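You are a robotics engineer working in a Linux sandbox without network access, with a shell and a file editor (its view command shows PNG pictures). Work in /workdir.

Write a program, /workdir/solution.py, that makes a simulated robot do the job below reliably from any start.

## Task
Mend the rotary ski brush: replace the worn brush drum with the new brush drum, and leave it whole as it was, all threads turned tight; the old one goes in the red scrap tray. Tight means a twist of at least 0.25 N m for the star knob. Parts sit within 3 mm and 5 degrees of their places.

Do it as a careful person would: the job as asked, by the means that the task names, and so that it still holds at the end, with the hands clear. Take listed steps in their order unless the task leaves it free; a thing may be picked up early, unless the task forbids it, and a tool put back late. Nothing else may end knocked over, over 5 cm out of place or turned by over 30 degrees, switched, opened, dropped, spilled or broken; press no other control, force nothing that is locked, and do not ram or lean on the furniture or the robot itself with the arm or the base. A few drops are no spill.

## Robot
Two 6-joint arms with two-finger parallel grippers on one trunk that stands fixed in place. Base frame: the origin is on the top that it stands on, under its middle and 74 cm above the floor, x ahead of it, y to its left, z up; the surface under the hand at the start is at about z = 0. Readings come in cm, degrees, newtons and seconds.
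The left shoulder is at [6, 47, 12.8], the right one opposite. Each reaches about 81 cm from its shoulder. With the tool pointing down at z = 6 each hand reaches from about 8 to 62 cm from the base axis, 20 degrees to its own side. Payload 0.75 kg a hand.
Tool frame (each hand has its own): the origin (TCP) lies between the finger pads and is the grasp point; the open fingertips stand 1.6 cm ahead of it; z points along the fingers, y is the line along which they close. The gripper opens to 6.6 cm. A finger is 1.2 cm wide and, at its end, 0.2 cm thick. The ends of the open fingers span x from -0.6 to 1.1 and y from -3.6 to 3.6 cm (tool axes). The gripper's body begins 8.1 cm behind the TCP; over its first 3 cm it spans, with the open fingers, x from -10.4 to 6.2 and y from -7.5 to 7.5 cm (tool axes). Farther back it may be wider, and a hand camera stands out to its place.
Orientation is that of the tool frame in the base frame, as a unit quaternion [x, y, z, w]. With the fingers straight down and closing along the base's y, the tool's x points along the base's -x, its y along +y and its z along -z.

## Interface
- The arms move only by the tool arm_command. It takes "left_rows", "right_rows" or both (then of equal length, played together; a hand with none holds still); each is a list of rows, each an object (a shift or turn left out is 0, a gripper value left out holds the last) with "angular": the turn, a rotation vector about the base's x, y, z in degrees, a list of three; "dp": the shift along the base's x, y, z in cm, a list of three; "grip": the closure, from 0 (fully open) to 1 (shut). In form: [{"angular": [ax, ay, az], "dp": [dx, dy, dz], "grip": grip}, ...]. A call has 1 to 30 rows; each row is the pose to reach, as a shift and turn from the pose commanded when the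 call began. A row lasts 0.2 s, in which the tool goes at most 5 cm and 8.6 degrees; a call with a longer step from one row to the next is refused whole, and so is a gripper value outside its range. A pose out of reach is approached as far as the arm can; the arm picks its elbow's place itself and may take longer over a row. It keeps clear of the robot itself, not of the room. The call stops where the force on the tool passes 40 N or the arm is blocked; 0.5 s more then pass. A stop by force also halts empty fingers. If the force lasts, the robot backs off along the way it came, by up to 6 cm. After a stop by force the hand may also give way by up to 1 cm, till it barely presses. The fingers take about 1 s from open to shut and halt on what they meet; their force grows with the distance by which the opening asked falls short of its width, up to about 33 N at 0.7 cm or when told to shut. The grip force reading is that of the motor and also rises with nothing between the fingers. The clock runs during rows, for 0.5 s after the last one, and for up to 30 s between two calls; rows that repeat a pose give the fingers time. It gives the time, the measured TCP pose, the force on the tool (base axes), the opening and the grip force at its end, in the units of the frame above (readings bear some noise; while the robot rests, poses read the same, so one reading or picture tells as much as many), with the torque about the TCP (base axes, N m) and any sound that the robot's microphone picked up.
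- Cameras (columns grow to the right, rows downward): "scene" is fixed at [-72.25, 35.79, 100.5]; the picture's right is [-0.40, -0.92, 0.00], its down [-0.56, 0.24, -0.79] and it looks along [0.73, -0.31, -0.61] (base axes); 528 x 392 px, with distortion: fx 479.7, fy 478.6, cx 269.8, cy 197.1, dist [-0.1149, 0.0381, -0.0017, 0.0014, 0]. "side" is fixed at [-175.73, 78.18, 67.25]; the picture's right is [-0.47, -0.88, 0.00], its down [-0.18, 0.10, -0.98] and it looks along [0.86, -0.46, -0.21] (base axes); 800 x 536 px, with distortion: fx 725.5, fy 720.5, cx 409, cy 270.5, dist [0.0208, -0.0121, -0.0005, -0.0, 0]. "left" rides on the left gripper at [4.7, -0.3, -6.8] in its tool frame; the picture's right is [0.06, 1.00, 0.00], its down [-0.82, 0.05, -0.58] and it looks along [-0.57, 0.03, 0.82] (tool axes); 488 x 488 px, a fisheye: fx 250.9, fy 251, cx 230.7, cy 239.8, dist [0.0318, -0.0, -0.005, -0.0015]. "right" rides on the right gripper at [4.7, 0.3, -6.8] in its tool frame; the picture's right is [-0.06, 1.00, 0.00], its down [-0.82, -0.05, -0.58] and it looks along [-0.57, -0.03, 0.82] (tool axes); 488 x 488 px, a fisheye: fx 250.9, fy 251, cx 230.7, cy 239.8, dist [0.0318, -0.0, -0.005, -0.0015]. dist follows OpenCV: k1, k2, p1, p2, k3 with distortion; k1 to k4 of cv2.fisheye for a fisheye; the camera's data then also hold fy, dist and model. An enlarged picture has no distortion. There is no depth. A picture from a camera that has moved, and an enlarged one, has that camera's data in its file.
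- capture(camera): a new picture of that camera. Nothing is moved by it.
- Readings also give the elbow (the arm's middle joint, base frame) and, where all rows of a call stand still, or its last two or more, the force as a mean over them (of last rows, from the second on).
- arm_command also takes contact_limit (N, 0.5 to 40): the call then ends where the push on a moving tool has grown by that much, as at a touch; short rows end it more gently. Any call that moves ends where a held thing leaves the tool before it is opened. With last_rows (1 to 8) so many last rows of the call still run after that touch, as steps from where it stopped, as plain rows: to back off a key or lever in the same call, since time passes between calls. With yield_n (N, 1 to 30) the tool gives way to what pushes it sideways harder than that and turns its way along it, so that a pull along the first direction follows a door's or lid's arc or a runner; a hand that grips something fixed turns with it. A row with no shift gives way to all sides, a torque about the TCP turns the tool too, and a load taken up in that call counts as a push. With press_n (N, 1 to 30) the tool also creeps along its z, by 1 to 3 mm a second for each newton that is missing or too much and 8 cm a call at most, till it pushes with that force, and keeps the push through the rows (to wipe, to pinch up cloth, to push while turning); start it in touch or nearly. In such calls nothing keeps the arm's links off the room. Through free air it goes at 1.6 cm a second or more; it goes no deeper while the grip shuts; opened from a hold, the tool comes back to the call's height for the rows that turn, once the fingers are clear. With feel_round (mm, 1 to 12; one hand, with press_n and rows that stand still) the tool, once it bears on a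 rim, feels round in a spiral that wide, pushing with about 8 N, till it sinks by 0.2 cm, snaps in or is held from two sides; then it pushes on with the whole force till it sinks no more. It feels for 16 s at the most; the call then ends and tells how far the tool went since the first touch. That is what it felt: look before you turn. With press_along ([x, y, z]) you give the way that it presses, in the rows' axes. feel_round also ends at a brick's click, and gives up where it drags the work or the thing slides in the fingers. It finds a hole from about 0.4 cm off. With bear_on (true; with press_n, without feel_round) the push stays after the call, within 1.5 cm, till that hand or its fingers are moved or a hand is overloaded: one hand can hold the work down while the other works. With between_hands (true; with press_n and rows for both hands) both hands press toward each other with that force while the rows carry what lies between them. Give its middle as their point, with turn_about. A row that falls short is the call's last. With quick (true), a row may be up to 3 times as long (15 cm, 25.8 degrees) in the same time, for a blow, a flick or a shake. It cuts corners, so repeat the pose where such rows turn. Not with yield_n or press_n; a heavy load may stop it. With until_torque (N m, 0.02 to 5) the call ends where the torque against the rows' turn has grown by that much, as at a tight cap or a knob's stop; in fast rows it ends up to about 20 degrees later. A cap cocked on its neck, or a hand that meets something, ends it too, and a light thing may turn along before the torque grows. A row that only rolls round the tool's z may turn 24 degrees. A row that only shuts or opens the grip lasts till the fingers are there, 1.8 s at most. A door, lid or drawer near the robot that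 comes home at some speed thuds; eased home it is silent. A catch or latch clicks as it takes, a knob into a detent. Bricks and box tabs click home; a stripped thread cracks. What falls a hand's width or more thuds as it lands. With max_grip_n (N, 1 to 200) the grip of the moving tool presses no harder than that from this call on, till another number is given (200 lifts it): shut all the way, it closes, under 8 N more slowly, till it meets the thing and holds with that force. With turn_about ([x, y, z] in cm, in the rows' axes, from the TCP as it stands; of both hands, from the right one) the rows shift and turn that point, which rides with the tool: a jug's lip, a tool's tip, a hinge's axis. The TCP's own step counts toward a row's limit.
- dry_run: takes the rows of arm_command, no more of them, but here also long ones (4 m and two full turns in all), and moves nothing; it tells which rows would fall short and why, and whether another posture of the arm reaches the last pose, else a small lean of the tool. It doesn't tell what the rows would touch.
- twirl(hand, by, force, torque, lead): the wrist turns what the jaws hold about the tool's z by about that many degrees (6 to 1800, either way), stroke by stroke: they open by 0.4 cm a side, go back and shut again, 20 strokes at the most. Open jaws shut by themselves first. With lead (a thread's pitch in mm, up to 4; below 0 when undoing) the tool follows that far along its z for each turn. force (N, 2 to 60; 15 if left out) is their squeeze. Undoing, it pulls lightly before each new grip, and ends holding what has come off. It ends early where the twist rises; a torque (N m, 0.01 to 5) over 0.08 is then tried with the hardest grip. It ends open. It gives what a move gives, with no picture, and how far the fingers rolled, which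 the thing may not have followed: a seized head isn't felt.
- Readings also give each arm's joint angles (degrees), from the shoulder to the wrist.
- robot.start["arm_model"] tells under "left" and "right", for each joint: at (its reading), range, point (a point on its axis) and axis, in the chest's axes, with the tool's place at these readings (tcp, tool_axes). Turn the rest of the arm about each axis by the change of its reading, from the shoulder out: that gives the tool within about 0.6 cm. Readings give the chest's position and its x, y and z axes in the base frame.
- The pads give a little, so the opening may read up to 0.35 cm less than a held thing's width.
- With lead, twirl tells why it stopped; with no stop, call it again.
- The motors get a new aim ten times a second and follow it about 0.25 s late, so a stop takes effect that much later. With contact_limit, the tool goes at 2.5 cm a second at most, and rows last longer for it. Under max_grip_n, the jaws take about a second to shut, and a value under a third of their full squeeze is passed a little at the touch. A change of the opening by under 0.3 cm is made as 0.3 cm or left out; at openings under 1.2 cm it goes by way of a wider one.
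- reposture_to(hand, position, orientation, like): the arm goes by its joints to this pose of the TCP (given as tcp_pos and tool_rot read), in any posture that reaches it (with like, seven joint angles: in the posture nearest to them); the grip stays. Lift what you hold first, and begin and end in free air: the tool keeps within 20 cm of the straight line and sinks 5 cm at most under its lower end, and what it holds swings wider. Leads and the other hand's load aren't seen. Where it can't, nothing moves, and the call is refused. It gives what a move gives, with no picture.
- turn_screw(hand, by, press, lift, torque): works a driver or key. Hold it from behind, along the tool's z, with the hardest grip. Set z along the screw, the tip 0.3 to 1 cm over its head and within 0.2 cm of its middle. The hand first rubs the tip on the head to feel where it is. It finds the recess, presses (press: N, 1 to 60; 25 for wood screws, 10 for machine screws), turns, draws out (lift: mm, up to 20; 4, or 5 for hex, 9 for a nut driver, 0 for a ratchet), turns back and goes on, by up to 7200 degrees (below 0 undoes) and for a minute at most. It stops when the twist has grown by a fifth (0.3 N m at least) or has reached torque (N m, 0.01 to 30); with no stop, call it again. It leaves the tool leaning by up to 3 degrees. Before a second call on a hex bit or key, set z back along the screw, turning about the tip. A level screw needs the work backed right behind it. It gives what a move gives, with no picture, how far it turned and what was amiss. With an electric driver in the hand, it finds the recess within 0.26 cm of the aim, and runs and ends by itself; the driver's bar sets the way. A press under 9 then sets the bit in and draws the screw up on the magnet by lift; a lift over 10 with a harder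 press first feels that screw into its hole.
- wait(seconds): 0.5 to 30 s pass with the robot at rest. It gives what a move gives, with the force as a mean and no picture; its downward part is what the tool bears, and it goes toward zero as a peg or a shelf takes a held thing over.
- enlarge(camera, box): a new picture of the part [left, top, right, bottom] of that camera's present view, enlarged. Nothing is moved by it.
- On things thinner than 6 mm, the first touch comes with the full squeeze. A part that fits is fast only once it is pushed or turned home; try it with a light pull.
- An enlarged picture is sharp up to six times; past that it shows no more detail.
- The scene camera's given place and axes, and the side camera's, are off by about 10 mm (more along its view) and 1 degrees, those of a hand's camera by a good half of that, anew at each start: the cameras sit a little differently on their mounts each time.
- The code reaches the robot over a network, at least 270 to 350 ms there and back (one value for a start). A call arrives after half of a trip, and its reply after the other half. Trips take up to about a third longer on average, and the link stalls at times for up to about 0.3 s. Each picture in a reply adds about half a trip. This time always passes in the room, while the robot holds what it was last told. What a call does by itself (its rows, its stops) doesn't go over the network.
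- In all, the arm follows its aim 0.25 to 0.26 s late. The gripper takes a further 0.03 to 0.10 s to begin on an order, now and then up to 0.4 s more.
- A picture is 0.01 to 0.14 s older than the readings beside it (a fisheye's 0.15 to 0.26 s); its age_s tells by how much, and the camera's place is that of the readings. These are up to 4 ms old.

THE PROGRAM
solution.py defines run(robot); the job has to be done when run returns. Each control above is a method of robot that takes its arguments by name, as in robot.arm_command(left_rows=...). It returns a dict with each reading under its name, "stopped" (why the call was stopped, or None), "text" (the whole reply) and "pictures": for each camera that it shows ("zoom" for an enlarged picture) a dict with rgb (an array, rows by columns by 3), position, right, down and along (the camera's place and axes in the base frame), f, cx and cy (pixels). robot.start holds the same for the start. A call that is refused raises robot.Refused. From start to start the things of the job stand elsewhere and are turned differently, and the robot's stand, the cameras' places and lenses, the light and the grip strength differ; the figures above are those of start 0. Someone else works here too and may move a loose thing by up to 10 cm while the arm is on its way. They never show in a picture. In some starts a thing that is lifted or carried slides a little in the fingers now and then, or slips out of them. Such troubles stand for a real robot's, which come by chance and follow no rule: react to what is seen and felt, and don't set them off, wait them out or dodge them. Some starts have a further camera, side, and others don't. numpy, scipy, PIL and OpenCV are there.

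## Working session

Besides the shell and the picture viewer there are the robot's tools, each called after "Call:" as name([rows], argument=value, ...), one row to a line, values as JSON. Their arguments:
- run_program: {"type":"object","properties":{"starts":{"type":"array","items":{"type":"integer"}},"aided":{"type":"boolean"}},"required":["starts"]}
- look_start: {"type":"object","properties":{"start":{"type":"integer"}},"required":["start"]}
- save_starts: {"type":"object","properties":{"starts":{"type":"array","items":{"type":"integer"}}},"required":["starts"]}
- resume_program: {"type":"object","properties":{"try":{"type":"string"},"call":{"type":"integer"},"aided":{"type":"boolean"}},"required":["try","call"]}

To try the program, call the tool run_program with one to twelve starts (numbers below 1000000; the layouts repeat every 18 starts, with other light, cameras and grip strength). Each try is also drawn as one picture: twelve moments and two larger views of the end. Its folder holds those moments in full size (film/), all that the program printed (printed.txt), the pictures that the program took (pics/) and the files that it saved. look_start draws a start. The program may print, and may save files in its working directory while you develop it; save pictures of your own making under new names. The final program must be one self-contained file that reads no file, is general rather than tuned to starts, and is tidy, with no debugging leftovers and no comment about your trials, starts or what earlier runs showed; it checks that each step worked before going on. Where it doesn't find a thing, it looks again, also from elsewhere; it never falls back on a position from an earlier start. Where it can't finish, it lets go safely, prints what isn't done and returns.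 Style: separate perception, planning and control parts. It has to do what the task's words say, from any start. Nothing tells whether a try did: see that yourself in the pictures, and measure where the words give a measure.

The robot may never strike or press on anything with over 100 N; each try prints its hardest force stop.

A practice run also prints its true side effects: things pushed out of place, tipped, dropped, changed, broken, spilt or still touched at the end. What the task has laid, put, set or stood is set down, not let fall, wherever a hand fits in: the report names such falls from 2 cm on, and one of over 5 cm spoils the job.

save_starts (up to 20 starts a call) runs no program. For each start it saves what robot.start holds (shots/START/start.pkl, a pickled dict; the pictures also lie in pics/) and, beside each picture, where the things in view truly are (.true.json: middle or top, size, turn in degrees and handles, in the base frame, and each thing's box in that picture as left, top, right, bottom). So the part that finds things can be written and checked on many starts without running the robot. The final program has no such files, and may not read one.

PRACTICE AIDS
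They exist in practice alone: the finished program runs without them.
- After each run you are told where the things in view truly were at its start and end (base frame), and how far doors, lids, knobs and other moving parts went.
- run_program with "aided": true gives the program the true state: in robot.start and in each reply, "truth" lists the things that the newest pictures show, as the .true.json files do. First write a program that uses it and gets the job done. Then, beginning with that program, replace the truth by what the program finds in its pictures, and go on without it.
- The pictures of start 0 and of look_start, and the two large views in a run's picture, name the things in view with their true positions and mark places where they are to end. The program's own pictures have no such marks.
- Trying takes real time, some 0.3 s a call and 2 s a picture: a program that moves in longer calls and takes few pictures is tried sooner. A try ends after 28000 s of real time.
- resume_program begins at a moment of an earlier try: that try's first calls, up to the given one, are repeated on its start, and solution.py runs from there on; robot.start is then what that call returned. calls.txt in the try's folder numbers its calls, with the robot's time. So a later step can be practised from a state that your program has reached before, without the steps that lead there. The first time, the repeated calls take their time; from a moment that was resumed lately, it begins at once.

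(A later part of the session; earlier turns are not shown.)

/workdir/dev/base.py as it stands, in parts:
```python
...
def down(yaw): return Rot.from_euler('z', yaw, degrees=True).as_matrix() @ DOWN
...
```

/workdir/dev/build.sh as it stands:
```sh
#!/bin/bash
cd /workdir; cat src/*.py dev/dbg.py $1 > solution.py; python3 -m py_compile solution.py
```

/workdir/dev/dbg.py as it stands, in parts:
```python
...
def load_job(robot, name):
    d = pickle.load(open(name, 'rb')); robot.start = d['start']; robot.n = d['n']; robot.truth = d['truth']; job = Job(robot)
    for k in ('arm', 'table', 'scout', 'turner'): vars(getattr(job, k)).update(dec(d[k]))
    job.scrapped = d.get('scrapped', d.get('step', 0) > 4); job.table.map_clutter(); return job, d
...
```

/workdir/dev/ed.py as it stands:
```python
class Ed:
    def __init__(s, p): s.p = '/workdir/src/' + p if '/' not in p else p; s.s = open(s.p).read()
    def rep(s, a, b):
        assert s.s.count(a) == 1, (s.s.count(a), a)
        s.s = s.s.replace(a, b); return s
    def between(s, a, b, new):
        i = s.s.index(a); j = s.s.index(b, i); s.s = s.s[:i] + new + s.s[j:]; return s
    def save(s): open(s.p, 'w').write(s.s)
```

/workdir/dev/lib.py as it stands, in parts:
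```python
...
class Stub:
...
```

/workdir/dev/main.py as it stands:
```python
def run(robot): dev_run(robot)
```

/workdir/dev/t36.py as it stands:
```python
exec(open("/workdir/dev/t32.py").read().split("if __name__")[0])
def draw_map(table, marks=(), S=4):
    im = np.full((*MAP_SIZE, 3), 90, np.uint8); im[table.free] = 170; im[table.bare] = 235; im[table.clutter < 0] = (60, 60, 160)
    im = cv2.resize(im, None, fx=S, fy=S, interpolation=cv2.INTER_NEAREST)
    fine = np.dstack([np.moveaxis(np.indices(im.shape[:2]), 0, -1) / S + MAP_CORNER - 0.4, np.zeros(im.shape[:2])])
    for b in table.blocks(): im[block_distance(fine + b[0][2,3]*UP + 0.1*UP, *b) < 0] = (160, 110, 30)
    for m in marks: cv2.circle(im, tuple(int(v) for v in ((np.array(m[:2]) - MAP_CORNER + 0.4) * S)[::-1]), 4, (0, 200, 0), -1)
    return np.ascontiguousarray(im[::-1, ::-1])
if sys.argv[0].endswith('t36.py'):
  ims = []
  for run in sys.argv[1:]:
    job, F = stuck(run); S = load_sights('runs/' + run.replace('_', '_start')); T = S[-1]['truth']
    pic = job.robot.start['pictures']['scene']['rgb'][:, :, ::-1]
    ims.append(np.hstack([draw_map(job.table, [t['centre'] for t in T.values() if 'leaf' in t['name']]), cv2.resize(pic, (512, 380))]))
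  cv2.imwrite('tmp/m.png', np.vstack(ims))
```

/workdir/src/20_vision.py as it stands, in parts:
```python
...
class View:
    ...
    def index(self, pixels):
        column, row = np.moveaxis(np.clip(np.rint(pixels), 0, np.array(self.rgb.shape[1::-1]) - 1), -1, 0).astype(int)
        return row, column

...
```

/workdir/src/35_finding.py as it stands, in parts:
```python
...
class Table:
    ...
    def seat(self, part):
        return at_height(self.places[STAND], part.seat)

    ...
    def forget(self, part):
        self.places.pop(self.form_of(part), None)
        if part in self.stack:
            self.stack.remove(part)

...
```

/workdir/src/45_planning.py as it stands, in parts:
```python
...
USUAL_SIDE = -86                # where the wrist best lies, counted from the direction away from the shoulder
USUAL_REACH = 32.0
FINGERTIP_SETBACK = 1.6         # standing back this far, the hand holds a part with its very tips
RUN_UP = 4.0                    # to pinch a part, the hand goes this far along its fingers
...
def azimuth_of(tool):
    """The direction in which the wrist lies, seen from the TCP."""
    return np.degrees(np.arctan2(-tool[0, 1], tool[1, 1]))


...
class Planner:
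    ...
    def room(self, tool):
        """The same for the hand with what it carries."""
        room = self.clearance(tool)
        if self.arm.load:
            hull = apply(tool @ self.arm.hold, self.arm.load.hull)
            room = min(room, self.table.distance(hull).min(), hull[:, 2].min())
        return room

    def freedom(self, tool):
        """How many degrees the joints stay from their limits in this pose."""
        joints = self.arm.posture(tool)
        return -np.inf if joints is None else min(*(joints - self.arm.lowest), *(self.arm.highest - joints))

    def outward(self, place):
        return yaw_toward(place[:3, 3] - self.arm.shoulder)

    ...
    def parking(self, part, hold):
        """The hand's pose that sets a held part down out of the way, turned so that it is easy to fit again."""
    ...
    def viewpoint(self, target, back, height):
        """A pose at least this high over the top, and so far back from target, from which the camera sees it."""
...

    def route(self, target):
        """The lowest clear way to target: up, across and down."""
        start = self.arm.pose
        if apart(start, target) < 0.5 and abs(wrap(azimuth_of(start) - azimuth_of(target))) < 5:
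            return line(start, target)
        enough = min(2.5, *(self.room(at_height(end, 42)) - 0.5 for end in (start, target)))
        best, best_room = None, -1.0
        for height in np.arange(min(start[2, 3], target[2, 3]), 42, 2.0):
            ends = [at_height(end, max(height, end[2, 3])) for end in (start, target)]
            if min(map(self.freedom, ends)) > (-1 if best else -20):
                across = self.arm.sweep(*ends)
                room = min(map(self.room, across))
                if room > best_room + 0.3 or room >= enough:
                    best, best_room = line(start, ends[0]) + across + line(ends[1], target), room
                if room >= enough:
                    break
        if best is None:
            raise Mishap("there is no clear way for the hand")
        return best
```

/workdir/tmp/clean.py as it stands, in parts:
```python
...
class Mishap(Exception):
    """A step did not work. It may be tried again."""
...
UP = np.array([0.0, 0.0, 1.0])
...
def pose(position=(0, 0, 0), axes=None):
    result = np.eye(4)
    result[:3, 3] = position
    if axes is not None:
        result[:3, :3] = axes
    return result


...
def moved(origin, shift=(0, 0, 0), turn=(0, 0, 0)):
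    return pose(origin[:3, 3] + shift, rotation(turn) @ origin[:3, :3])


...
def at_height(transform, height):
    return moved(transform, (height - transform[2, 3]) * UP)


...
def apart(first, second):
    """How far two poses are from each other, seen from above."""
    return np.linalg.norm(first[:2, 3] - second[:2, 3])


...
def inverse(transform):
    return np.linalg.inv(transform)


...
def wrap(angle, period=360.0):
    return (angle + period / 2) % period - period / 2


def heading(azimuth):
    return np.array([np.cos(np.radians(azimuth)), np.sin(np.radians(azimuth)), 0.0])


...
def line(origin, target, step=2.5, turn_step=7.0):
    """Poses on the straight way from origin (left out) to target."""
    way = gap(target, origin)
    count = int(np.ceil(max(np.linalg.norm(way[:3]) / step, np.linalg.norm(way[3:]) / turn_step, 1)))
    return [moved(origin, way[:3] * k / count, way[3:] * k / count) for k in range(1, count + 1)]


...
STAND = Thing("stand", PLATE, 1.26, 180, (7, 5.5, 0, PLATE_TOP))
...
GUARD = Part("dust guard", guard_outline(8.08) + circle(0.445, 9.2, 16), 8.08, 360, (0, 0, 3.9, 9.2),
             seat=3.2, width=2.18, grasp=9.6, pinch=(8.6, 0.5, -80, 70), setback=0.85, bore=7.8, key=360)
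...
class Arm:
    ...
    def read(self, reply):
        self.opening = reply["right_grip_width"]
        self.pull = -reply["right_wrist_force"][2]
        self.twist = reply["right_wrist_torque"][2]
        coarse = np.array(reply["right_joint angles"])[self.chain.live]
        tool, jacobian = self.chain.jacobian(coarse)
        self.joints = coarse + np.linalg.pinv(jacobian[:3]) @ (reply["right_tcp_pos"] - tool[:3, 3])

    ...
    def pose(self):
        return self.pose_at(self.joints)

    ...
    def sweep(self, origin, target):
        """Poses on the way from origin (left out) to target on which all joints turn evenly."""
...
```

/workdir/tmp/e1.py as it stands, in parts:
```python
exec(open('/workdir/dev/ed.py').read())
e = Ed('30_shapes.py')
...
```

View /workdir/runs/052_start2014/film.png

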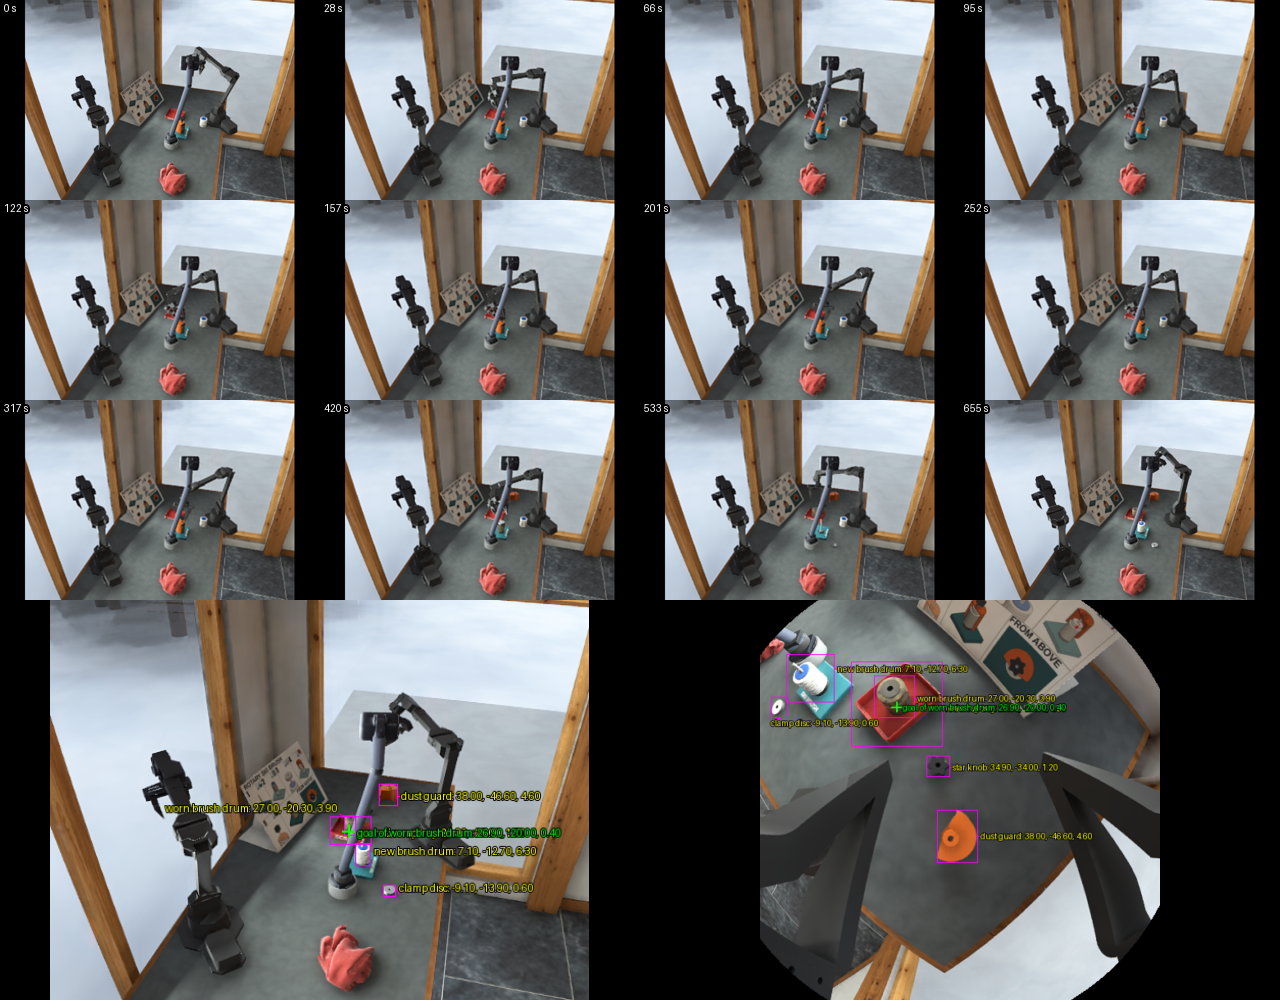

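```bash
cd /workdir; dev/build.sh dev/main.py; cat dev/t30.py
```

```text
import re, glob, sys, numpy as np
for d in sorted(glob.glob(f'/workdir/runs/{sys.argv[1]}_*')):
    L = open(d + '/log.txt').read().split('\n'); k = max(i for i, l in enumerate(L) if '] tighten' in l)
    T = [(float(re.search(r'Tz(\S+)', l)[1]), float(re.search(r'star knob \[.*?\] y(\S+)', l)[1]), float(re.search(r'stand \[.*?\] y(\S+)', l)[1]), abs(np.subtract(*map(float, re.search(r'turn (\S+) (\S+)', l).groups())))) for l in L[k:] if re.match(r'  \[\d+ \S+\] turn', l)]
    idle = [t[0] for t in T[:30] if t[3] > 13]
    U = [float(re.search(r'Tz(\S+)', l)[1]) for l in L[:k] if re.match(r'  \[\d+ \S+\] turn', l)]
    print(d[-3:], f'idle {np.median(idle):.2f}±{np.std(idle):.2f} n{len(T)}', ' '.join(f'{t[0]-np.median(idle):.2f}@{t[1]:.0f}' for t in T[-7:]), '| stand', T[0][2], T[-1][2])
```

Call:
run_program(starts=[4036,3025,6058], aided=true)

```text
start 4036: the program ran to its end; ended at 1018 s after 528 calls; force stops 0; side effects: none; picture: runs/054_start4036/film.png
truly, at the start (base frame, cm): new brush drum middle [17.5, -20.1, 3.5], turned 9.0 degrees; clamp disc middle [3.5, -16.3, 10.4], turned -45.0 degrees; dust guard middle [4.4, -15.4, 7.8], turned -45.0 degrees; star knob middle [3.5, -16.3, 13.5], turned -45.0 degrees; worn brush drum middle [3.5, -16.3, 6.3], turned -45.0 degrees; scrap top [52.3, -27.9, 0.4], turned 60.0 degrees; red scrap tray middle [52.3, -27.9, 1.5], turned 60.0 degrees; leaflet middle [32.8, 7.0, 13.3], turned -36.0 degrees
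truly, at the end (base frame, cm): new brush drum middle [4.7, -16.3, 6.3], turned 6.0 degrees; clamp disc middle [4.8, -16.3, 10.4], turned -45.0 degrees; dust guard middle [5.7, -15.7, 7.8], turned -53.0 degrees; star knob middle [4.7, -16.3, 13.5], turned -26.0 degrees; worn brush drum middle [52.2, -28.4, 3.9], turned -135.0 degrees; scrap top [52.3, -27.9, 0.4], turned 60.0 degrees; red scrap tray middle [52.3, -27.9, 1.5], turned 60.0 degrees; leaflet middle [32.8, 7.0, 13.3], turned -36.0 degrees
Trouble: the knob's thread did not catch
The star knob is tight: it took a twist of 0.51 N m.
done 528 1018.3

start 3025: the program ran to its end; ended at 1389 s after 643 calls; force stops 0; side effects: none; picture: runs/054_start3025/film.png
truly, at the start (base frame, cm): new brush drum middle [32.2, -25.2, 3.5], turned 38.0 degrees; clamp disc middle [7.1, -12.7, 10.4], turned -45.0 degrees; dust guard middle [7.9, -11.9, 7.8], turned -45.0 degrees; star knob middle [7.1, -12.7, 13.5], turned -45.0 degrees; worn brush drum middle [7.1, -12.7, 6.3], turned -45.0 degrees; scrap top [19.6, -33.8, 0.4], turned -115.0 degrees; red scrap tray middle [19.6, -33.8, 1.5], turned -115.0 degrees
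truly, at the end (base frame, cm): new brush drum middle [7.0, -12.7, 6.3], turned 134.0 degrees; clamp disc middle [6.9, -12.7, 10.4], turned -45.0 degrees; dust guard middle [7.9, -12.0, 7.8], turned -45.0 degrees; star knob middle [7.0, -12.8, 13.5], turned -23.0 degrees; worn brush drum middle [19.7, -33.8, 3.9], turned -91.0 degrees; scrap top [19.6, -33.8, 0.4], turned -115.0 degrees; red scrap tray middle [19.6, -33.8, 1.5], turned -115.0 degrees
Trouble: there is no clear way for the hand
Trouble: there is no clear way for the hand
Trouble: the dust guard slipped out of the fingers
Trouble: the fingers missed the dust guard
Trouble: there is no clear way for the hand
Trouble: there is no clear way for the hand
Trouble: the fingers met something on their way down
Trouble: the fingers met something on their way down
Trouble: the stand is not seen where it was
The star knob is tight: it took a twist of 0.45 N m.
done 643 1388.6

start 6058: the program ran to its end; ended at 923 s after 473 calls; force stops 0; side effects: none; picture: runs/054_start6058/film.png
truly, at the start (base frame, cm): new brush drum middle [54.5, -29.6, 3.5], turned 87.0 degrees; clamp disc middle [10.6, -16.3, 10.4], turned -45.0 degrees; dust guard middle [11.5, -15.4, 7.8], turned -45.0 degrees; star knob middle [10.6, -16.3, 13.5], turned -45.0 degrees; worn brush drum middle [10.6, -16.3, 6.3], turned -45.0 degrees; scrap top [29.5, -37.0, 0.4], turned -179.0 degrees; red scrap tray middle [29.5, -37.0, 1.5], turned -179.0 degrees; brush stand middle [10.6, -16.3, 6.6], turned -45.0 degrees
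truly, at the end (base frame, cm): new brush drum middle [10.6, -16.2, 6.3], turned -165.0 degrees; clamp disc middle [10.5, -16.2, 10.4], turned -47.0 degrees; dust guard middle [11.4, -15.3, 7.8], turned -45.0 degrees; star knob middle [10.6, -16.3, 13.5], turned -11.0 degrees; worn brush drum middle [29.6, -37.2, 3.9], turned -105.0 degrees; scrap top [29.5, -37.0, 0.4], turned -179.0 degrees; red scrap tray middle [29.5, -37.0, 1.5], turned -179.0 degrees; leaflet middle [58.3, -7.8, 13.3], turned -48.0 degrees
The star knob is tight: it took a twist of 0.46 N m.
done 473 923.0
```

```bash
cd /workdir; python3 dev/t30.py 054; grep -E "MISHAP|MOVED|>>" runs/054_start4036/log.txt | cut -c1-170; grep -E "^  \[.*turn" runs/054_start4036/log.txt | tail -9 | cut -c1-210; echo; grep -E "MISHAP|MOVED|>>|==== " runs/054_start3025/log.txt | cut -c1-190
```

```text
025 idle 0.16±0.02 n48 0.02@27 0.02@15 0.09@3 0.18@-9 0.20@-14 0.33@-19 0.44@-23 | stand -44.0 -44.0
036 idle 0.19±0.04 n48 0.02@27 0.07@15 0.03@3 0.08@-9 0.35@-20 0.37@-23 0.51@-26 | stand -45.0 -54.0
058 idle 0.14±0.02 n48 0.01@31 0.06@20 0.13@8 0.16@3 0.23@-2 0.34@-7 0.47@-11 | stand -45.0 -45.0
   ** MOVED 227 arm_command worn brush drum [52.1, -28.0, 4.8] -> [52.2, -28.4, 3.9] yaw -135.0 -135.0 tilt 0
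!!!! MISHAP 363 670.9 the knob's thread did not catch p[  5.14 -16.67  15.66] az-40 err[-0.02 -0.02  0.02] w3.55 F[-2.1, -1.8, -3.0] Tz0.0 | star knob [3.5, -16.2, 15.2] 
  [504 981.0] turn 3 -9  p[  6.   -16.76  14.16] az-9 err[-0.07 -0.03  0.02] w3.55 F[1.9, 6.6, 1.0] Tz0.14 star knob [4.7, -16.3, 13.6] y51.0 t0 f12.4 stand [4.7, -16.3, 6.6] y-54.0 t0 f0.0
  [505 982.3] turn -9 -21  p[  6.01 -16.68  14.14] az-21 err[-0.06  0.05  0.01] w3.55 F[2.1, 9.4, -0.2] Tz0.2 star knob [4.7, -16.3, 13.6] y39.0 t0 f12.4 stand [4.7, -16.3, 6.6] y-54.0 t0 f0.0
  [506 983.6] turn -21 -33  p[  6.03 -16.62  14.14] az-33 err[-0.05  0.11  0.01] w3.55 F[2.6, 8.8, -1.0] Tz0.21 star knob [4.7, -16.3, 13.6] y27.0 t0 f12.4 stand [4.7, -16.3, 6.6] y-54.0 t0 f0.0
  [507 984.9] turn -33 -45  p[  6.08 -16.55  14.15] az-45 err[0.   0.18 0.02] w3.55 F[3.9, 10.0, -0.6] Tz0.26 star knob [4.7, -16.3, 13.6] y15.0 t0 f12.4 stand [4.7, -16.3, 6.6] y-54.0 t0 f0.0
  [510 990.5] turn 15 3  p[  6.2  -16.83  14.16] az3 err[ 0.12 -0.1   0.03] w3.55 F[4.3, 3.7, 4.1] Tz0.22 star knob [4.7, -16.3, 13.5] y3.0 t0 f12.4 stand [4.7, -16.3, 6.6] y-54.0 t0 f0.0
  [511 991.8] turn 3 -9  p[  6.19 -16.79  14.17] az-9 err[ 0.11 -0.07  0.05] w3.55 F[4.3, 5.0, 2.1] Tz0.27 star knob [4.7, -16.3, 13.5] y-9.0 t0 f12.4 stand [4.7, -16.3, 6.6] y-54.0 t0 f0.0
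  [512 993.0] turn -9 -21  p[  6.15 -16.77  14.14] az-20 err[ 0.08 -0.04  0.02] w3.55 F[3.4, 6.9, 0.0] Tz0.54 star knob [4.7, -16.3, 13.5] y-20.0 t0 f12.4 stand [4.7, -16.3, 6.6] y-54.0 t0 f0.0
  [513 994.1] turn -21 -26  p[  6.11 -16.76  14.12] az-26 err[ 0.03 -0.03  0.01] w3.55 F[4.3, 7.4, 0.7] Tz0.56 star knob [4.7, -16.3, 13.5] y-23.0 t0 f12.4 stand [4.7, -16.3, 6.6] y-54.0 t0 f0.0
  [514 995.1] turn -26 -31  p[  6.04 -16.73  14.13] az-30 err[-0.04  0.    0.02] w3.55 F[3.7, 9.4, 0.0] Tz0.7 star knob [4.7, -16.3, 13.5] y-26.0 t0 f12.4 stand [4.7, -16.3, 6.6] y-54.0 t0 f0.0

==== step 1 at call 32
==== step 2 at call 151
!!!! MISHAP 165 405.7 there is no clear way for the hand p[  7.6  -12.86  25.02] az-0 err[-0.04 -0.06 -0.13] w2.28 F[-0.3, -0.6, -3.7] Tz0.04 | dust guard [8.0, -11.8, 20.4] y-38.0 t1 f15.7
!!!! MISHAP 167 415.1 there is no clear way for the hand p[  7.58 -12.9   25.39] az0 err[-0.06 -0.1   0.24] w2.28 F[-3.0, -6.7, -3.7] Tz-0.06 | dust guard [8.0, -11.8, 20.5] y-38.0 t1 f15.8
==== step 3 at call 185
==== step 4 at call 210
==== step 5 at call 242
==== step 6 at call 281
   >> 301 ['the right tool went since the first touch: [-0.16, -0.04, -0.1]']
==== step 7 at call 309
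   >> 321 ['stopped in row 6 (right hand): the held thing left the tool; the commanded pose is now the measured one']
!!!! MISHAP 322 687.0 the dust guard slipped out of the fingers p[ 35.21 -38.53  18.41] az-83 err[ 16.17 -15.44  -6.19] w0.0 F[0.1, -0.3, 1.1] Tz-0.01
   ** MOVED 350 arm_command dust guard [44.6, -44.0, 2.6] -> [44.1, -43.8, 3.3] yaw -115.0 -116.0 tilt 102
!!!! MISHAP 350 756.6 the fingers missed the dust guard p[ 48.96 -45.31   6.14] az-26 err[ 0.14 -0.29  0.64] w0.0 F[4.1, 0.0, 5.6] Tz0.0
   ** MOVED 351 arm_command dust guard [44.1, -43.8, 3.3] -> [44.2, -43.9, 2.6] yaw -116.0 -128.0 tilt 90
!!!! MISHAP 353 761.2 there is no clear way for the hand p[ 49.27 -45.22  18.5 ] az-26 err[ 0.31  0.09 -0.5 ] w6.58 F[4.9, 1.0, -1.4] Tz-0.08
!!!! MISHAP 356 764.1 there is no clear way for the hand p[ 49.28 -45.22  19.26] az-26 err[0.01 0.   0.26] w6.58 F[-6.1, -0.2, -4.3] Tz-0.04
!!!! MISHAP 373 795.1 the fingers met something on their way down p[ 48.28 -45.83   6.09] az-38 err[0.31 0.18 0.65] w4.37 F[9.3, 1.1, 9.3] Tz0.01
   ** MOVED 385 arm_command dust guard [44.2, -43.9, 2.6] -> [39.8, -50.9, 2.6] yaw -128.0 -93.0 tilt 90
!!!! MISHAP 404 880.6 the fingers met something on their way down p[ 44.64 -50.41   5.95] az-7 err[0.31 0.16 0.42] w4.37 F[6.4, 2.8, 11.9] Tz0.03
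==== step 8 at call 470
!!!! MISHAP 486 1035.5 the stand is not seen where it was p[ 19.18 -22.85  19.83] az-40 err[ 0.15  0.23 -0.17] w3.54 F[6.1, 2.9, 1.0] Tz0.01 | star knob [19.6, -23.0, 19.4] y-100.0 t0 f18.3
==== step 9 at call 637
```

```bash
cd /workdir; python3 - <<'E'
import pickle, numpy as np
L = pickle.load(open('runs/054_start4036/calls.pkl', 'rb')); last = None
for n, (name, kw, r) in enumerate(L, 1):
    for t in r.get('truth') or []:
        if t['name'] == 'brush stand':
            now = (*t['centre'][:2], t['yaw'], t.get('tilt'))
            if last is None or abs(now[0]-last[0]) + abs(now[1]-last[1]) > 0.15 or now[2] != last[2]: print(n, r.get('t'), now, r.get('right_wrist_force'), r.get('right_wrist_torque'), r.get('right_grip_width')); last = now
E
grep -nE "^ {0,2}\[" runs/054_start4036/log.txt | awk -F'[][ ]+' '1' | grep -E "\[(35[0-9]|36[0-9]|37[0-9]|38[0-9]|39[0-9]|40[0-9]) " | cut -c1-200 | head -30
```

```text
3 8.0 (3.5, -16.3, -45.0, 0) [-5.6, -3.6, -4.0] [0.06, 0.06, 0.18] 6.59
443 822.0 (3.7, -16.2, -46.0, 0) [0.9, 12.6, 0.3] [-0.28, 0.12, 0.19] 3.55
449 840.4 (3.9, -16.3, -48.0, 0) [3.3, 13.4, 0.3] [-0.23, 0.04, 0.21] 3.55
451 846.5 (4.0, -16.3, -49.0, 1) [4.0, 13.6, 0.3] [-0.17, -0.01, 0.26] 3.55
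453 853.2 (4.1, -16.3, -50.0, 1) [4.0, 13.6, -0.4] [-0.08, -0.09, 0.27] 3.55
455 859.3 (4.2, -16.4, -51.0, 1) [2.8, 13.5, 0.5] [-0.14, 0.0, 0.23] 3.55
456 862.2 (4.3, -16.3, -51.0, 0) [-2.0, -5.3, -1.4] [-0.01, 0.02, -0.13] 5.46
500 974.2 (4.7, -16.4, -54.0, 0) [4.6, 12.2, -1.1] [-0.33, 0.08, 0.2] 3.55
450: [351 655.3] measure_hold 
466:[363 670.9] recover 
468: [365 672.0] set_down 
470: [366 684.1] measure_hold 
480: [374 694.1] let_go 
486: [379 702.2] make_room 
487: [379 702.2] inspect stand
490:[382 705.2] screw_on 
491:[382 705.2] fit dust guard
492: [382 705.2] inspect stand
496: [386 707.6] approach star knob
499: [389 713.0] grasp star knob  
507: [395 722.2] start_thread 
508: [395 722.2] check_stand 
512: [399 729.0] measure_hold 
```

```bash
cd /workdir; awk '/\] tighten/{f=1} f' runs/054_start4036/log.txt | grep -E "^  \[.*turn|sight|follow" | sed -n 1,60p | cut -c1-215 | grep -E "turn|sight" | head -24; awk '/\] tighten/{f=1} f' runs/054_start6058/log.txt | grep -E "^  \[.*turn|sight" | head -8 | cut -c1-215
```

```text
   sight#64 stand q0.99 [  5.11 -16.54   0.04] y-45.4 t0.0 d [-0.04  0.13  0.06] | stand [3.5, -16.2, 6.6] y-45.0 t0 f0.0 0.2s 
   sight#65 star knob q0.94 [  5.21 -16.55  13.17] y-40.3 t0.0 d [ 0.09 -0.01  0.41] | star knob [3.5, -16.2, 14.3] y-100.0 t0 f13.1 0.7s 
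  [419 756.3] turn -40 -45  p[  5.04 -16.56  14.64] az-45 err[-0.16 -0.   -0.18] w3.55 F[3.3, 8.2, -1.8] Tz0.19 star knob [3.5, -16.3, 14.3] y-105.0 t0 f13.1 stand [3.5, -16.2, 6.6] y-45.0 t0 f0.0
   sight#66 star knob q0.90 [  5.26 -16.66  12.91] y-45.4 t0.0 d [ 0.05 -0.11 -0.21] | star knob [3.5, -16.2, 14.3] y-105.0 t0 f13.1 0.3s 
  [423 764.1] turn 15 -45  p[  5.11 -16.65  14.63] az-45 err[-0.15  0.01 -0.19] w3.55 F[3.9, 11.5, -0.5] Tz0.14 star knob [3.5, -16.3, 14.2] y-165.0 t0 f13.1 stand [3.5, -16.3, 6.6] y-45.0 t0 f0.0
  [425 770.5] turn 15 -45  p[  5.21 -16.73  14.8 ] az-45 err[-0.05 -0.07 -0.01] w3.55 F[4.0, 5.0, 1.0] Tz0.13 star knob [3.5, -16.3, 14.2] y135.0 t0 f13.1 stand [3.5, -16.3, 6.6] y-45.0 t0 f0.0
  [427 776.7] turn 15 -45  p[  5.25 -16.81  14.59] az-44 err[-0.01 -0.15 -0.2 ] w3.55 F[3.4, 7.5, 0.7] Tz0.23 star knob [3.5, -16.3, 14.2] y75.0 t0 f13.0 stand [3.5, -16.3, 6.6] y-45.0 t0 f0.0
  [429 783.0] turn 15 -45  p[  5.17 -16.71  14.79] az-45 err[-0.09 -0.05  0.02] w3.55 F[3.4, 5.3, -0.1] Tz0.15 star knob [3.5, -16.3, 14.2] y15.0 t0 f13.0 stand [3.5, -16.3, 6.6] y-45.0 t0 f0.0
  [431 789.1] turn 15 -45  p[  5.16 -16.71  14.75] az-44 err[-0.1  -0.05  0.  ] w3.55 F[3.2, 6.5, 0.1] Tz0.23 star knob [3.5, -16.3, 14.2] y-45.0 t0 f13.0 stand [3.5, -16.3, 6.6] y-45.0 t0 f0.0
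  [433 795.3] turn 15 -45  p[  5.31 -16.82  14.72] az-45 err[ 0.05 -0.17 -0.  ] w3.55 F[4.8, 4.2, -0.7] Tz0.21 star knob [3.5, -16.3, 14.1] y-105.0 t0 f13.0 stand [3.5, -16.3, 6.6] y-45.0 t0 f0.0
  [435 801.4] turn 15 -45  p[  5.14 -16.69  14.61] az-45 err[-0.12 -0.03 -0.1 ] w3.55 F[2.8, 9.4, -0.3] Tz0.2 star knob [3.5, -16.3, 14.1] y-165.0 t0 f13.0 stand [3.5, -16.3, 6.6] y-45.0 t0 f0.0
  [437 807.6] turn 15 -45  p[  5.16 -16.68  14.73] az-44 err[-0.1  -0.03  0.04] w3.55 F[2.4, 6.5, 0.8] Tz0.16 star knob [3.5, -16.3, 14.1] y136.0 t0 f12.9 stand [3.5, -16.3, 6.6] y-45.0 t0 f0.0
   sight#67 star knob q0.92 [  5.26 -16.7   12.73] y-44.2 t0.0 d [ 0.   -0.04 -0.23] | star knob [3.5, -16.3, 14.1] y136.0 t0 f12.9 0.4s 
  [441 815.8] turn 16 -45  p[  5.18 -16.72  14.58] az-45 err[-0.08 -0.02 -0.08] w3.55 F[4.2, 8.3, 0.2] Tz0.18 star knob [3.5, -16.3, 14.1] y75.0 t0 f12.9 stand [3.5, -16.3, 6.6] y-45.0 t0 f0.0
  [443 822.0] turn 15 -45  p[  5.24 -16.63  14.63] az-45 err[-0.03  0.07 -0.01] w3.55 F[0.9, 12.6, 0.3] Tz0.19 star knob [3.7, -16.3, 14.1] y15.0 t0 f12.9 stand [3.7, -16.2, 6.6] y-46.0 t0 f0.0
  [445 828.1] turn 15 -45  p[  5.33 -16.78  14.6 ] az-45 err[ 0.07 -0.08 -0.03] w3.55 F[5.5, 7.8, 0.3] Tz0.2 star knob [3.7, -16.3, 14.0] y-46.0 t0 f12.9 stand [3.7, -16.3, 6.6] y-46.0 t0 f0.0
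  [447 834.3] turn 15 -45  p[  5.19 -16.66  14.65] az-45 err[-0.07  0.04  0.05] w3.55 F[3.0, 12.7, -0.1] Tz0.21 star knob [3.6, -16.3, 14.0] y-106.0 t0 f12.9 stand [3.7, -16.3, 6.6] y-46.0 t0 f0.0
  [449 840.4] turn 15 -45  p[  5.34 -16.64  14.48] az-45 err[ 0.08  0.06 -0.1 ] w3.55 F[3.3, 13.4, 0.3] Tz0.21 star knob [3.8, -16.3, 14.0] y-166.0 t0 f12.8 stand [3.9, -16.3, 6.6] y-48.0 t0 f0.0
  [451 846.5] turn 15 -45  p[  5.36 -16.58  14.56] az-45 err[ 0.1   0.11 -0.  ] w3.55 F[4.0, 13.6, 0.3] Tz0.26 star knob [3.9, -16.4, 14.0] y134.0 t1 f12.9 stand [4.0, -16.3, 6.7] y-49.0 t1 f0.0
  [453 853.2] turn 15 -45  p[  5.41 -16.5   14.59] az-45 err[0.15 0.2  0.05] w3.55 F[4.0, 13.6, -0.4] Tz0.27 star knob [4.1, -16.4, 14.0] y74.0 t1 f12.8 stand [4.1, -16.3, 6.7] y-50.0 t1 f0.0
  [455 859.3] turn 15 -45  p[  5.38 -16.52  14.56] az-45 err[0.11 0.18 0.04] w3.55 F[2.8, 13.5, 0.5] Tz0.23 star knob [4.1, -16.5, 14.0] y13.0 t1 f12.8 stand [4.2, -16.4, 6.7] y-51.0 t1 f0.0
   sight#55 stand q0.92 [  9.37 -15.98   0.08] y-44.0 t0.0 d [-0.02  0.03  0.04] | stand [10.6, -16.3, 6.6] y-45.0 t0 f0.0 0.2s 
   sight#56 star knob q0.95 [  9.4  -15.97  13.18] y-35.1 t0.0 d [0.03 0.01 0.42] | star knob [10.6, -16.3, 14.3] y-96.0 t0 f13.1 0.8s 
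  [367 671.5] turn -35 -40  p[  9.3  -15.92  14.76] az-40 err[-0.1   0.05 -0.06] w3.56 F[2.7, 5.1, 0.9] Tz0.17 star knob [10.6, -16.3, 14.3] y-101.0 t0 f13.1 stand [10.6, -16.3, 6.6] y-45.0 t0 f0.0
   sight#57 star knob q0.88 [  9.44 -15.99  13.01] y-40.7 t0.0 d [ 0.03 -0.03 -0.11] | star knob [10.6, -16.3, 14.3] y-102.0 t0 f13.1 0.4s 
  [371 679.2] turn 19 -40  p[  9.42 -16.03  14.64] az-40 err[-0.01 -0.04 -0.18] w3.52 F[4.1, 7.7, 0.5] Tz0.14 star knob [10.6, -16.3, 14.2] y-161.0 t0 f13.1 stand [10.6, -16.3, 6.6] y-45.0 t0 f0.0
  [373 685.1] turn 20 -40  p[  9.52 -16.1   14.82] az-40 err[ 0.08 -0.1   0.01] w3.52 F[4.7, 3.2, 2.2] Tz0.15 star knob [10.6, -16.3, 14.2] y139.0 t0 f13.1 stand [10.6, -16.3, 6.6] y-45.0 t0 f0.0
  [375 691.6] turn 20 -40  p[  9.5  -16.09  14.7 ] az-40 err[ 0.07 -0.1  -0.09] w3.56 F[6.0, 6.3, 0.8] Tz0.14 star knob [10.6, -16.3, 14.2] y79.0 t0 f13.0 stand [10.6, -16.3, 6.6] y-45.0 t0 f0.0
  [377 697.7] turn 20 -40  p[  9.46 -16.06  14.77] az-40 err[ 0.02 -0.06 -0.  ] w3.52 F[4.6, 5.9, 0.3] Tz0.15 star knob [10.6, -16.3, 14.2] y19.0 t0 f13.0 stand [10.6, -16.3, 6.6] y-45.0 t0 f0.0
```

```bash
cd /workdir; cat > dev/t41.py <<'E'
exec(open('/workdir/dev/t36.py').read().split("if sys.argv")[0])
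r = Stub(); r.n = 0; job, d = load_job(r, 'runs/054_start3025/state2.pkl'); arm, pl, table = job.arm, job.planner, job.table
L = pickle.load(open('runs/054_start3025/calls.pkl', 'rb'))
pic = job.robot.start['pictures']['scene']['rgb'][:, :, ::-1]
cv2.imwrite('tmp/m.png', np.hstack([draw_map(table), cv2.resize(pic, (512, 380))]))
def show(target):
    start = arm.pose; print('from', start[:3,3], round(azimuth_of(start)), 'to', target[:3,3], round(azimuth_of(target)))
    for height in np.arange(min(start[2, 3], target[2, 3]), 42, 4.0):
        ends = [at_height(end, max(height, end[2, 3])) for end in (start, target)]
        try: rooms = np.array([pl.room(t) for t in arm.sweep(*ends)]).round(1)
        except Mishap: rooms = None
        print('  ', round(height), np.round([pl.freedom(e) for e in ends]), rooms)
arm.read([r for _, _, r in L[:165] if 'right_tcp_pos' in r][-1]); seat = table.seat(GUARD); table.forget(GUARD); arm.load = GUARD; arm.hold = inverse(arm.pose) @ at_height(seat, 15.6)
show(moved(pl.parking(GUARD, arm.hold), 3*UP))
job, d = load_job(r, 'runs/054_start3025/state7.pkl'); arm, pl, table = job.arm, job.planner, job.table; table.forget(GUARD)
arm.read([r for _, _, r in L[:353] if 'right_tcp_pos' in r][-1]); show(pl.viewpoint(table.places[STAND], 0, 18.5))
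E
python3 dev/t41.py
```

```text
from [  7.6  -12.86  25.02] 0 to [ 47.26 -32.75  12.42] -66
   12 [10. 38.] [ 1.6  1.8  2.  -0.5 -1.7 -2.6 -4.2 -5.2 -5.6 -3.  -1.7  1.3  4.   3. ]
   16 [10. 33.] [ 1.9  2.1  2.  -0.3 -1.5 -2.4 -2.3 -3.6 -5.1 -2.7 -1.5  1.3  4.7  5.3]
   20 [10. 27.] [ 2.1  2.8  1.6 -0.7 -2.  -1.7 -2.4 -3.9 -3.6 -1.7  0.9  4.5  6.6]
   24 [10. 21.] [ 2.4  3.2  1.8 -0.2 -1.1 -1.1 -1.6 -2.6 -3.3 -1.8  0.9  4.5  6.7]
   28 [10. 15.] [ 5.9  5.9  3.6  1.5  1.1  1.1  1.2 -0.9 -2.5 -1.8  0.9  4.5  7.9]
   32 [10.  8.] [ 6.5  7.9  6.4  5.3  5.2  4.2  1.4 -1.  -2.7 -1.9  0.9  4.5  8.5]
   36 [ 8. -3.] [ 6.3  8.5 10.2  8.8  5.9  3.   0.6  0.3  0.2  0.1  0.2  4.2  8.1]
   40 [  2. -inf] None
from [ 49.27 -45.22  18.5 ] -26 to [  6.79 -12.8   18.5 ] -20
   18 [17. 10.] [ 5.   8.4  7.5  4.2  0.8 -2.5 -4.2 -3.8 -2.3 -2.6 -0.6  1.3  3.9  5.7  4.4  4.8]
   22 [ 9. 10.] [ 5.7  8.7  7.9  4.7  1.7 -1.7 -3.  -1.8 -1.  -1.9 -0.4  1.3  3.8  6.7  7.8  5.6]
   26 [-1. 10.] [ 8.1 10.4  9.5  5.9  2.5 -0.7 -2.  -0.9  1.   2.7  2.2  2.5  4.7  7.5  7.8  5.6]
   30 [-inf  10.] None
   34 [-inf  10.] None
   38 [-inf  10.] None
```

View /workdir/tmp/m.png

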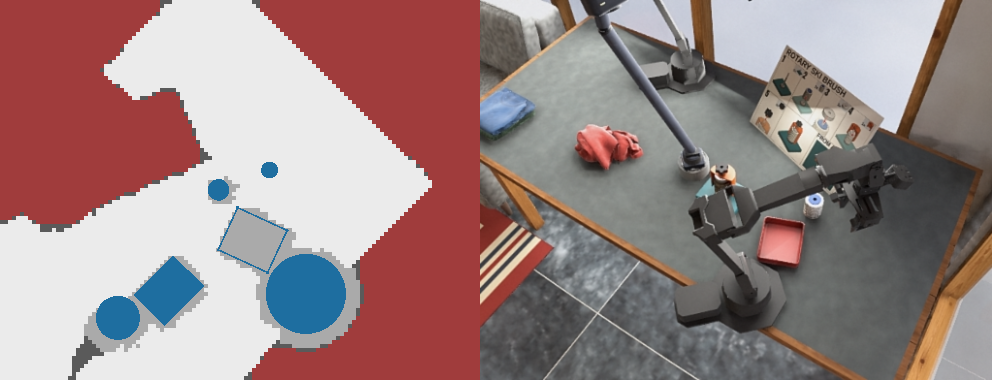

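```bash
cd /workdir; python3 - <<'E'
exec(open('/workdir/dev/ed.py').read())
e = Ed('45_planning.py'); i = e.s.index('    def route(self, target):')
e.s = e.s[:i] + '''    def crossing(self, first, last, inward):
        """The arm's sweep from one pose to another, bent this far toward the shoulder if the arm can do that."""
        across = self.arm.sweep(first, last)
        middle = across[(len(across) - 1) // 2]
        bend = moved(middle, -inward * heading(self.outward(middle)))
        if inward and apart(bend, pose(self.arm.shoulder)) > LEAST_REACH and self.freedom(bend) > 1:
            return self.arm.sweep(first, bend) + self.arm.sweep(bend, last)
        return across

    def route(self, target):
        """The lowest clear way to target: up, across and down. It takes a detour only if it must."""
        start = self.arm.pose
        if apart(start, target) < 0.5 and abs(wrap(azimuth_of(start) - azimuth_of(target))) < 5:
            return line(start, target)
        enough = min(2.5, *(self.room(at_height(end, 42)) - 0.5 for end in (start, target)))
        best, best_room = None, -1.0
        for inward in (0, 6, 12):
            for height in np.arange(min(start[2, 3], target[2, 3]), 42, 2.0):
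                ends = [at_height(end, max(height, end[2, 3])) for end in (start, target)]
                if min(map(self.freedom, ends)) > (-1 if best else -20):
                    across = self.crossing(*ends, inward)
                    room = min(map(self.room, across))
                    if room > best_room + 0.3 or room >= enough:
                        best, best_room = line(start, ends[0]) + across + line(ends[1], target), room
                    if room >= enough:
                        return best
            if best_room > 0.5:
                break
        if best is None:
            raise Mishap("there is no clear way for the hand")
        return best


'''
e.rep('USUAL_REACH = 32.0\n', 'USUAL_REACH, LEAST_REACH = 32.0, 24.0\n').save()
E
cat >> dev/t41.py <<'E'
def test(target):
    t0 = time.time(); way = pl.route(target); print('route', len(way), f'{time.time()-t0:.1f}s', 'room', np.round([pl.room(t) for t in way], 1), 'z', round(max(t[2,3] for t in way)), 'free', round(min(map(pl.freedom, way))))
test(pl.viewpoint(table.places[STAND], 0, 18.5))
job, d = load_job(r, 'runs/054_start3025/state2.pkl'); arm, pl, table = job.arm, job.planner, job.table
arm.read([r for _, _, r in L[:165] if 'right_tcp_pos' in r][-1]); seat = table.seat(GUARD); table.forget(GUARD); arm.load = GUARD; arm.hold = inverse(arm.pose) @ at_height(seat, 15.6)
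test(moved(pl.parking(GUARD, arm.hold), 3*UP))
E
python3 dev/t41.py | tail -2; awk '/MISHAP 322/{f=1} /==== step 8/{f=0} f' runs/054_start3025/log.txt | grep -vE "NONE|inspect stand|stand q|recover|make_room" | cut -c1-200 | sed -n 4,44p
```

```text
route 23 0.3s room [ 2.1  3.2  4.6  6.2  8.5 11.   9.6  6.3  3.5  2.   2.2  3.9  4.3  3.5  4.1  5.4  7.7  8.5  5.6  5.6  5.6  5.6  4.8] z 27 free -1
route 22 1.4s room [4.1 5.2 5.9 5.9 4.1 3.4 4.1 4.5 3.1 1.5 0.7 0.8 2.6 5.2 7.9 7.  6.6 6.6 6.6 5.6 4.8 3. ] z 29 free 10
[324 690.9] look_for dust guard 
 [324 690.9] caught dust guard
    [326 694.8] follow    p[ 18.74 -16.89  25.82] az-21 err[ 0.68  0.01 -0.18] w6.6 F[-4.4, -4.9, -3.8] Tz-0.02 
    [329 707.2] follow  7  p[  7.02 -12.95  18.48] az-21 err[ 0.24 -0.15 -0.02] w6.6 F[3.4, 5.3, 1.1] Tz0.18 
 [331 707.2] search dust guard
    [333 712.9] follow    p[ 35.85 -38.31  29.93] az-60 err[ 0.64  0.21 -0.07] w6.6 F[-6.5, 1.1, -4.6] Tz-0.13 
   find dust guard [(44.4, -43.4, -25), (-15.6, 1.9, -116), (-10.2, -32.9, -113), (19.5, -37.4, 123)] | dust guard [44.6, -43.9, 2.6] y-115.0 t90 f-1.1 1.5s
    [336 718.0] follow    p[ 43.8  -47.23  21.56] az-100 err[ 0.14  0.07 -0.44] w6.6 F[0.5, -0.5, 2.9] Tz0.12 
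   sight#52 Gback q0.74 [ 44.16 -44.59   0.51] y-25.0 t18.0 d [-0.2  -1.23  0.51] | dust guard [44.6, -43.9, 2.6] y-115.0 t90 f-1.1 3.4s 
    [339 737.3] follow  7  p[  6.52 -12.9   18.38] az-20 err[-0.28 -0.1  -0.12] w6.6 F[0.8, 2.1, 2.4] Tz0.03 
[340 737.3] fit dust guard
 [340 737.3] rearrange Gback
 [340 737.3] inspect Gback
    [342 744.0] follow  7  p[ 44.22 -44.56  30.13] az-80 err[0.07 0.02 0.13] w6.6 F[1.1, 0.1, 2.1] Tz-0.07 
   sight#55 Gback q0.74 [ 44.12 -44.64   0.83] y-24.9 t19.4 d [-0.04 -0.06  0.32] | dust guard [44.6, -43.9, 2.6] y-115.0 t90 f-1.1 0.5s 
    [345 750.6] follow  4  p[ 49.68 -43.85   9.02] az-23 err[-0.3   0.27 -0.2 ] w4.39 F[2.5, -0.2, 2.9] Tz0.09 
 [345 750.6] grasp dust guard  
    [346 751.8] follow  4 1  p[ 49.47 -44.47   7.58] az-25 err[-0.1  -0.04 -0.34] w4.39 F[10.7, 1.5, -0.2] Tz0.04 
    [347 752.8] follow   p[ 49.27 -44.63   6.66] az-25 err[ 0.02  0.05 -0.24] w4.39 F[9.0, 1.5, -1.4] Tz0.05 
    [348 753.9] follow   p[ 49.01 -44.72   6.08] az-25 err[-0.01  0.14 -0.08] w4.39 F[11.1, 0.7, 1.5] Tz-0.09 
    [349 755.0] follow   p[ 48.97 -44.76   6.07] az-25 err[0.15 0.26 0.56] w4.39 F[8.9, 2.8, 7.9] Tz-0.11 
    [349 755.0] lower  True p[ 48.97 -44.76   6.07] az-25 err[0.15 0.26 0.56] w4.39 F[8.9, 2.8, 7.9] Tz-0.11 
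   ** MOVED 350 arm_command dust guard [44.6, -44.0, 2.6] -> [44.1, -43.8, 3.3] yaw -115.0 -116.0 tilt 102
    [350 756.6] grip 0  p[ 48.96 -45.31   6.14] az-26 err[ 0.14 -0.29  0.64] w0.0 F[4.1, 0.0, 5.6] Tz0.0 
!!!! MISHAP 350 756.6 the fingers missed the dust guard p[ 48.96 -45.31   6.14] az-26 err[ 0.14 -0.29  0.64] w0.0 F[4.1, 0.0, 5.6] Tz0.0
   ** MOVED 351 arm_command dust guard [44.1, -43.8, 3.3] -> [44.2, -43.9, 2.6] yaw -116.0 -128.0 tilt 90
    [351 759.5] follow  2 1  p[ 49.26 -45.24  18.23] az-26 err[ 0.3   0.07 -0.77] w1.5 F[-1.1, 1.5, -4.4] Tz-0.06 
    [352 761.2] grip 7  p[ 49.27 -45.22  18.5 ] az-26 err[ 0.31  0.09 -0.5 ] w6.58 F[4.9, 1.0, -1.4] Tz-0.08 
!!!! MISHAP 353 761.2 there is no clear way for the hand p[ 49.27 -45.22  18.5 ] az-26 err[ 0.31  0.09 -0.5 ] w6.58 F[4.9, 1.0, -1.4] Tz-0.08
    [354 763.0] follow  8 1  p[ 49.32 -45.21  19.11] az-26 err[0.05 0.01 0.11] w6.58 F[-4.6, -0.8, -3.4] Tz-0.03 
    [355 764.1] grip 7  p[ 49.28 -45.22  19.26] az-26 err[0.01 0.   0.26] w6.58 F[-6.1, -0.2, -4.3] Tz-0.04 
!!!! MISHAP 356 764.1 there is no clear way for the hand p[ 49.28 -45.22  19.26] az-26 err[0.01 0.   0.26] w6.58 F[-6.1, -0.2, -4.3] Tz-0.04
    [357 766.0] follow  8 1  p[ 49.3  -45.22  19.3 ] az-26 err[ 0.02 -0.    0.04] w6.58 F[-1.5, -0.8, -2.5] Tz-0.03 
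    [358 767.0] grip 7  p[ 49.3  -45.22  19.31] az-26 err[ 0.02 -0.    0.05] w6.58 F[0.6, 0.1, -0.8] Tz0.01 
    [360 773.7] follow  7  p[  6.77 -13.57  18.7 ] az-40 err[-0.02 -0.77  0.2 ] w6.58 F[-0.1, 1.3, 3.7] Tz0.02 
[361 773.7] fit dust guard
 [361 773.7] rearrange Gback
 [361 773.7] inspect Gback
    [363 780.6] follow  7  p[ 44.75 -44.75  30.18] az-81 err[ 0.63 -0.11  0.18] w6.58 F[6.3, -1.3, 4.5] Tz-0.03 
   sight#57 Gback q0.75 [ 43.48 -44.62   0.81] y-37.8 t20.0 d [-0.65  0.02 -0.02] | dust guard [44.2, -43.9, 2.6] y-128.0 t90 f-1.1 0.6s 
    [366 784.0] follow  7  p[ 43.76 -44.44  29.71] az-80 err[ 0.28  0.18 -0.29] w6.58 F[9.6, -2.8, 4.9] Tz0.01 
```

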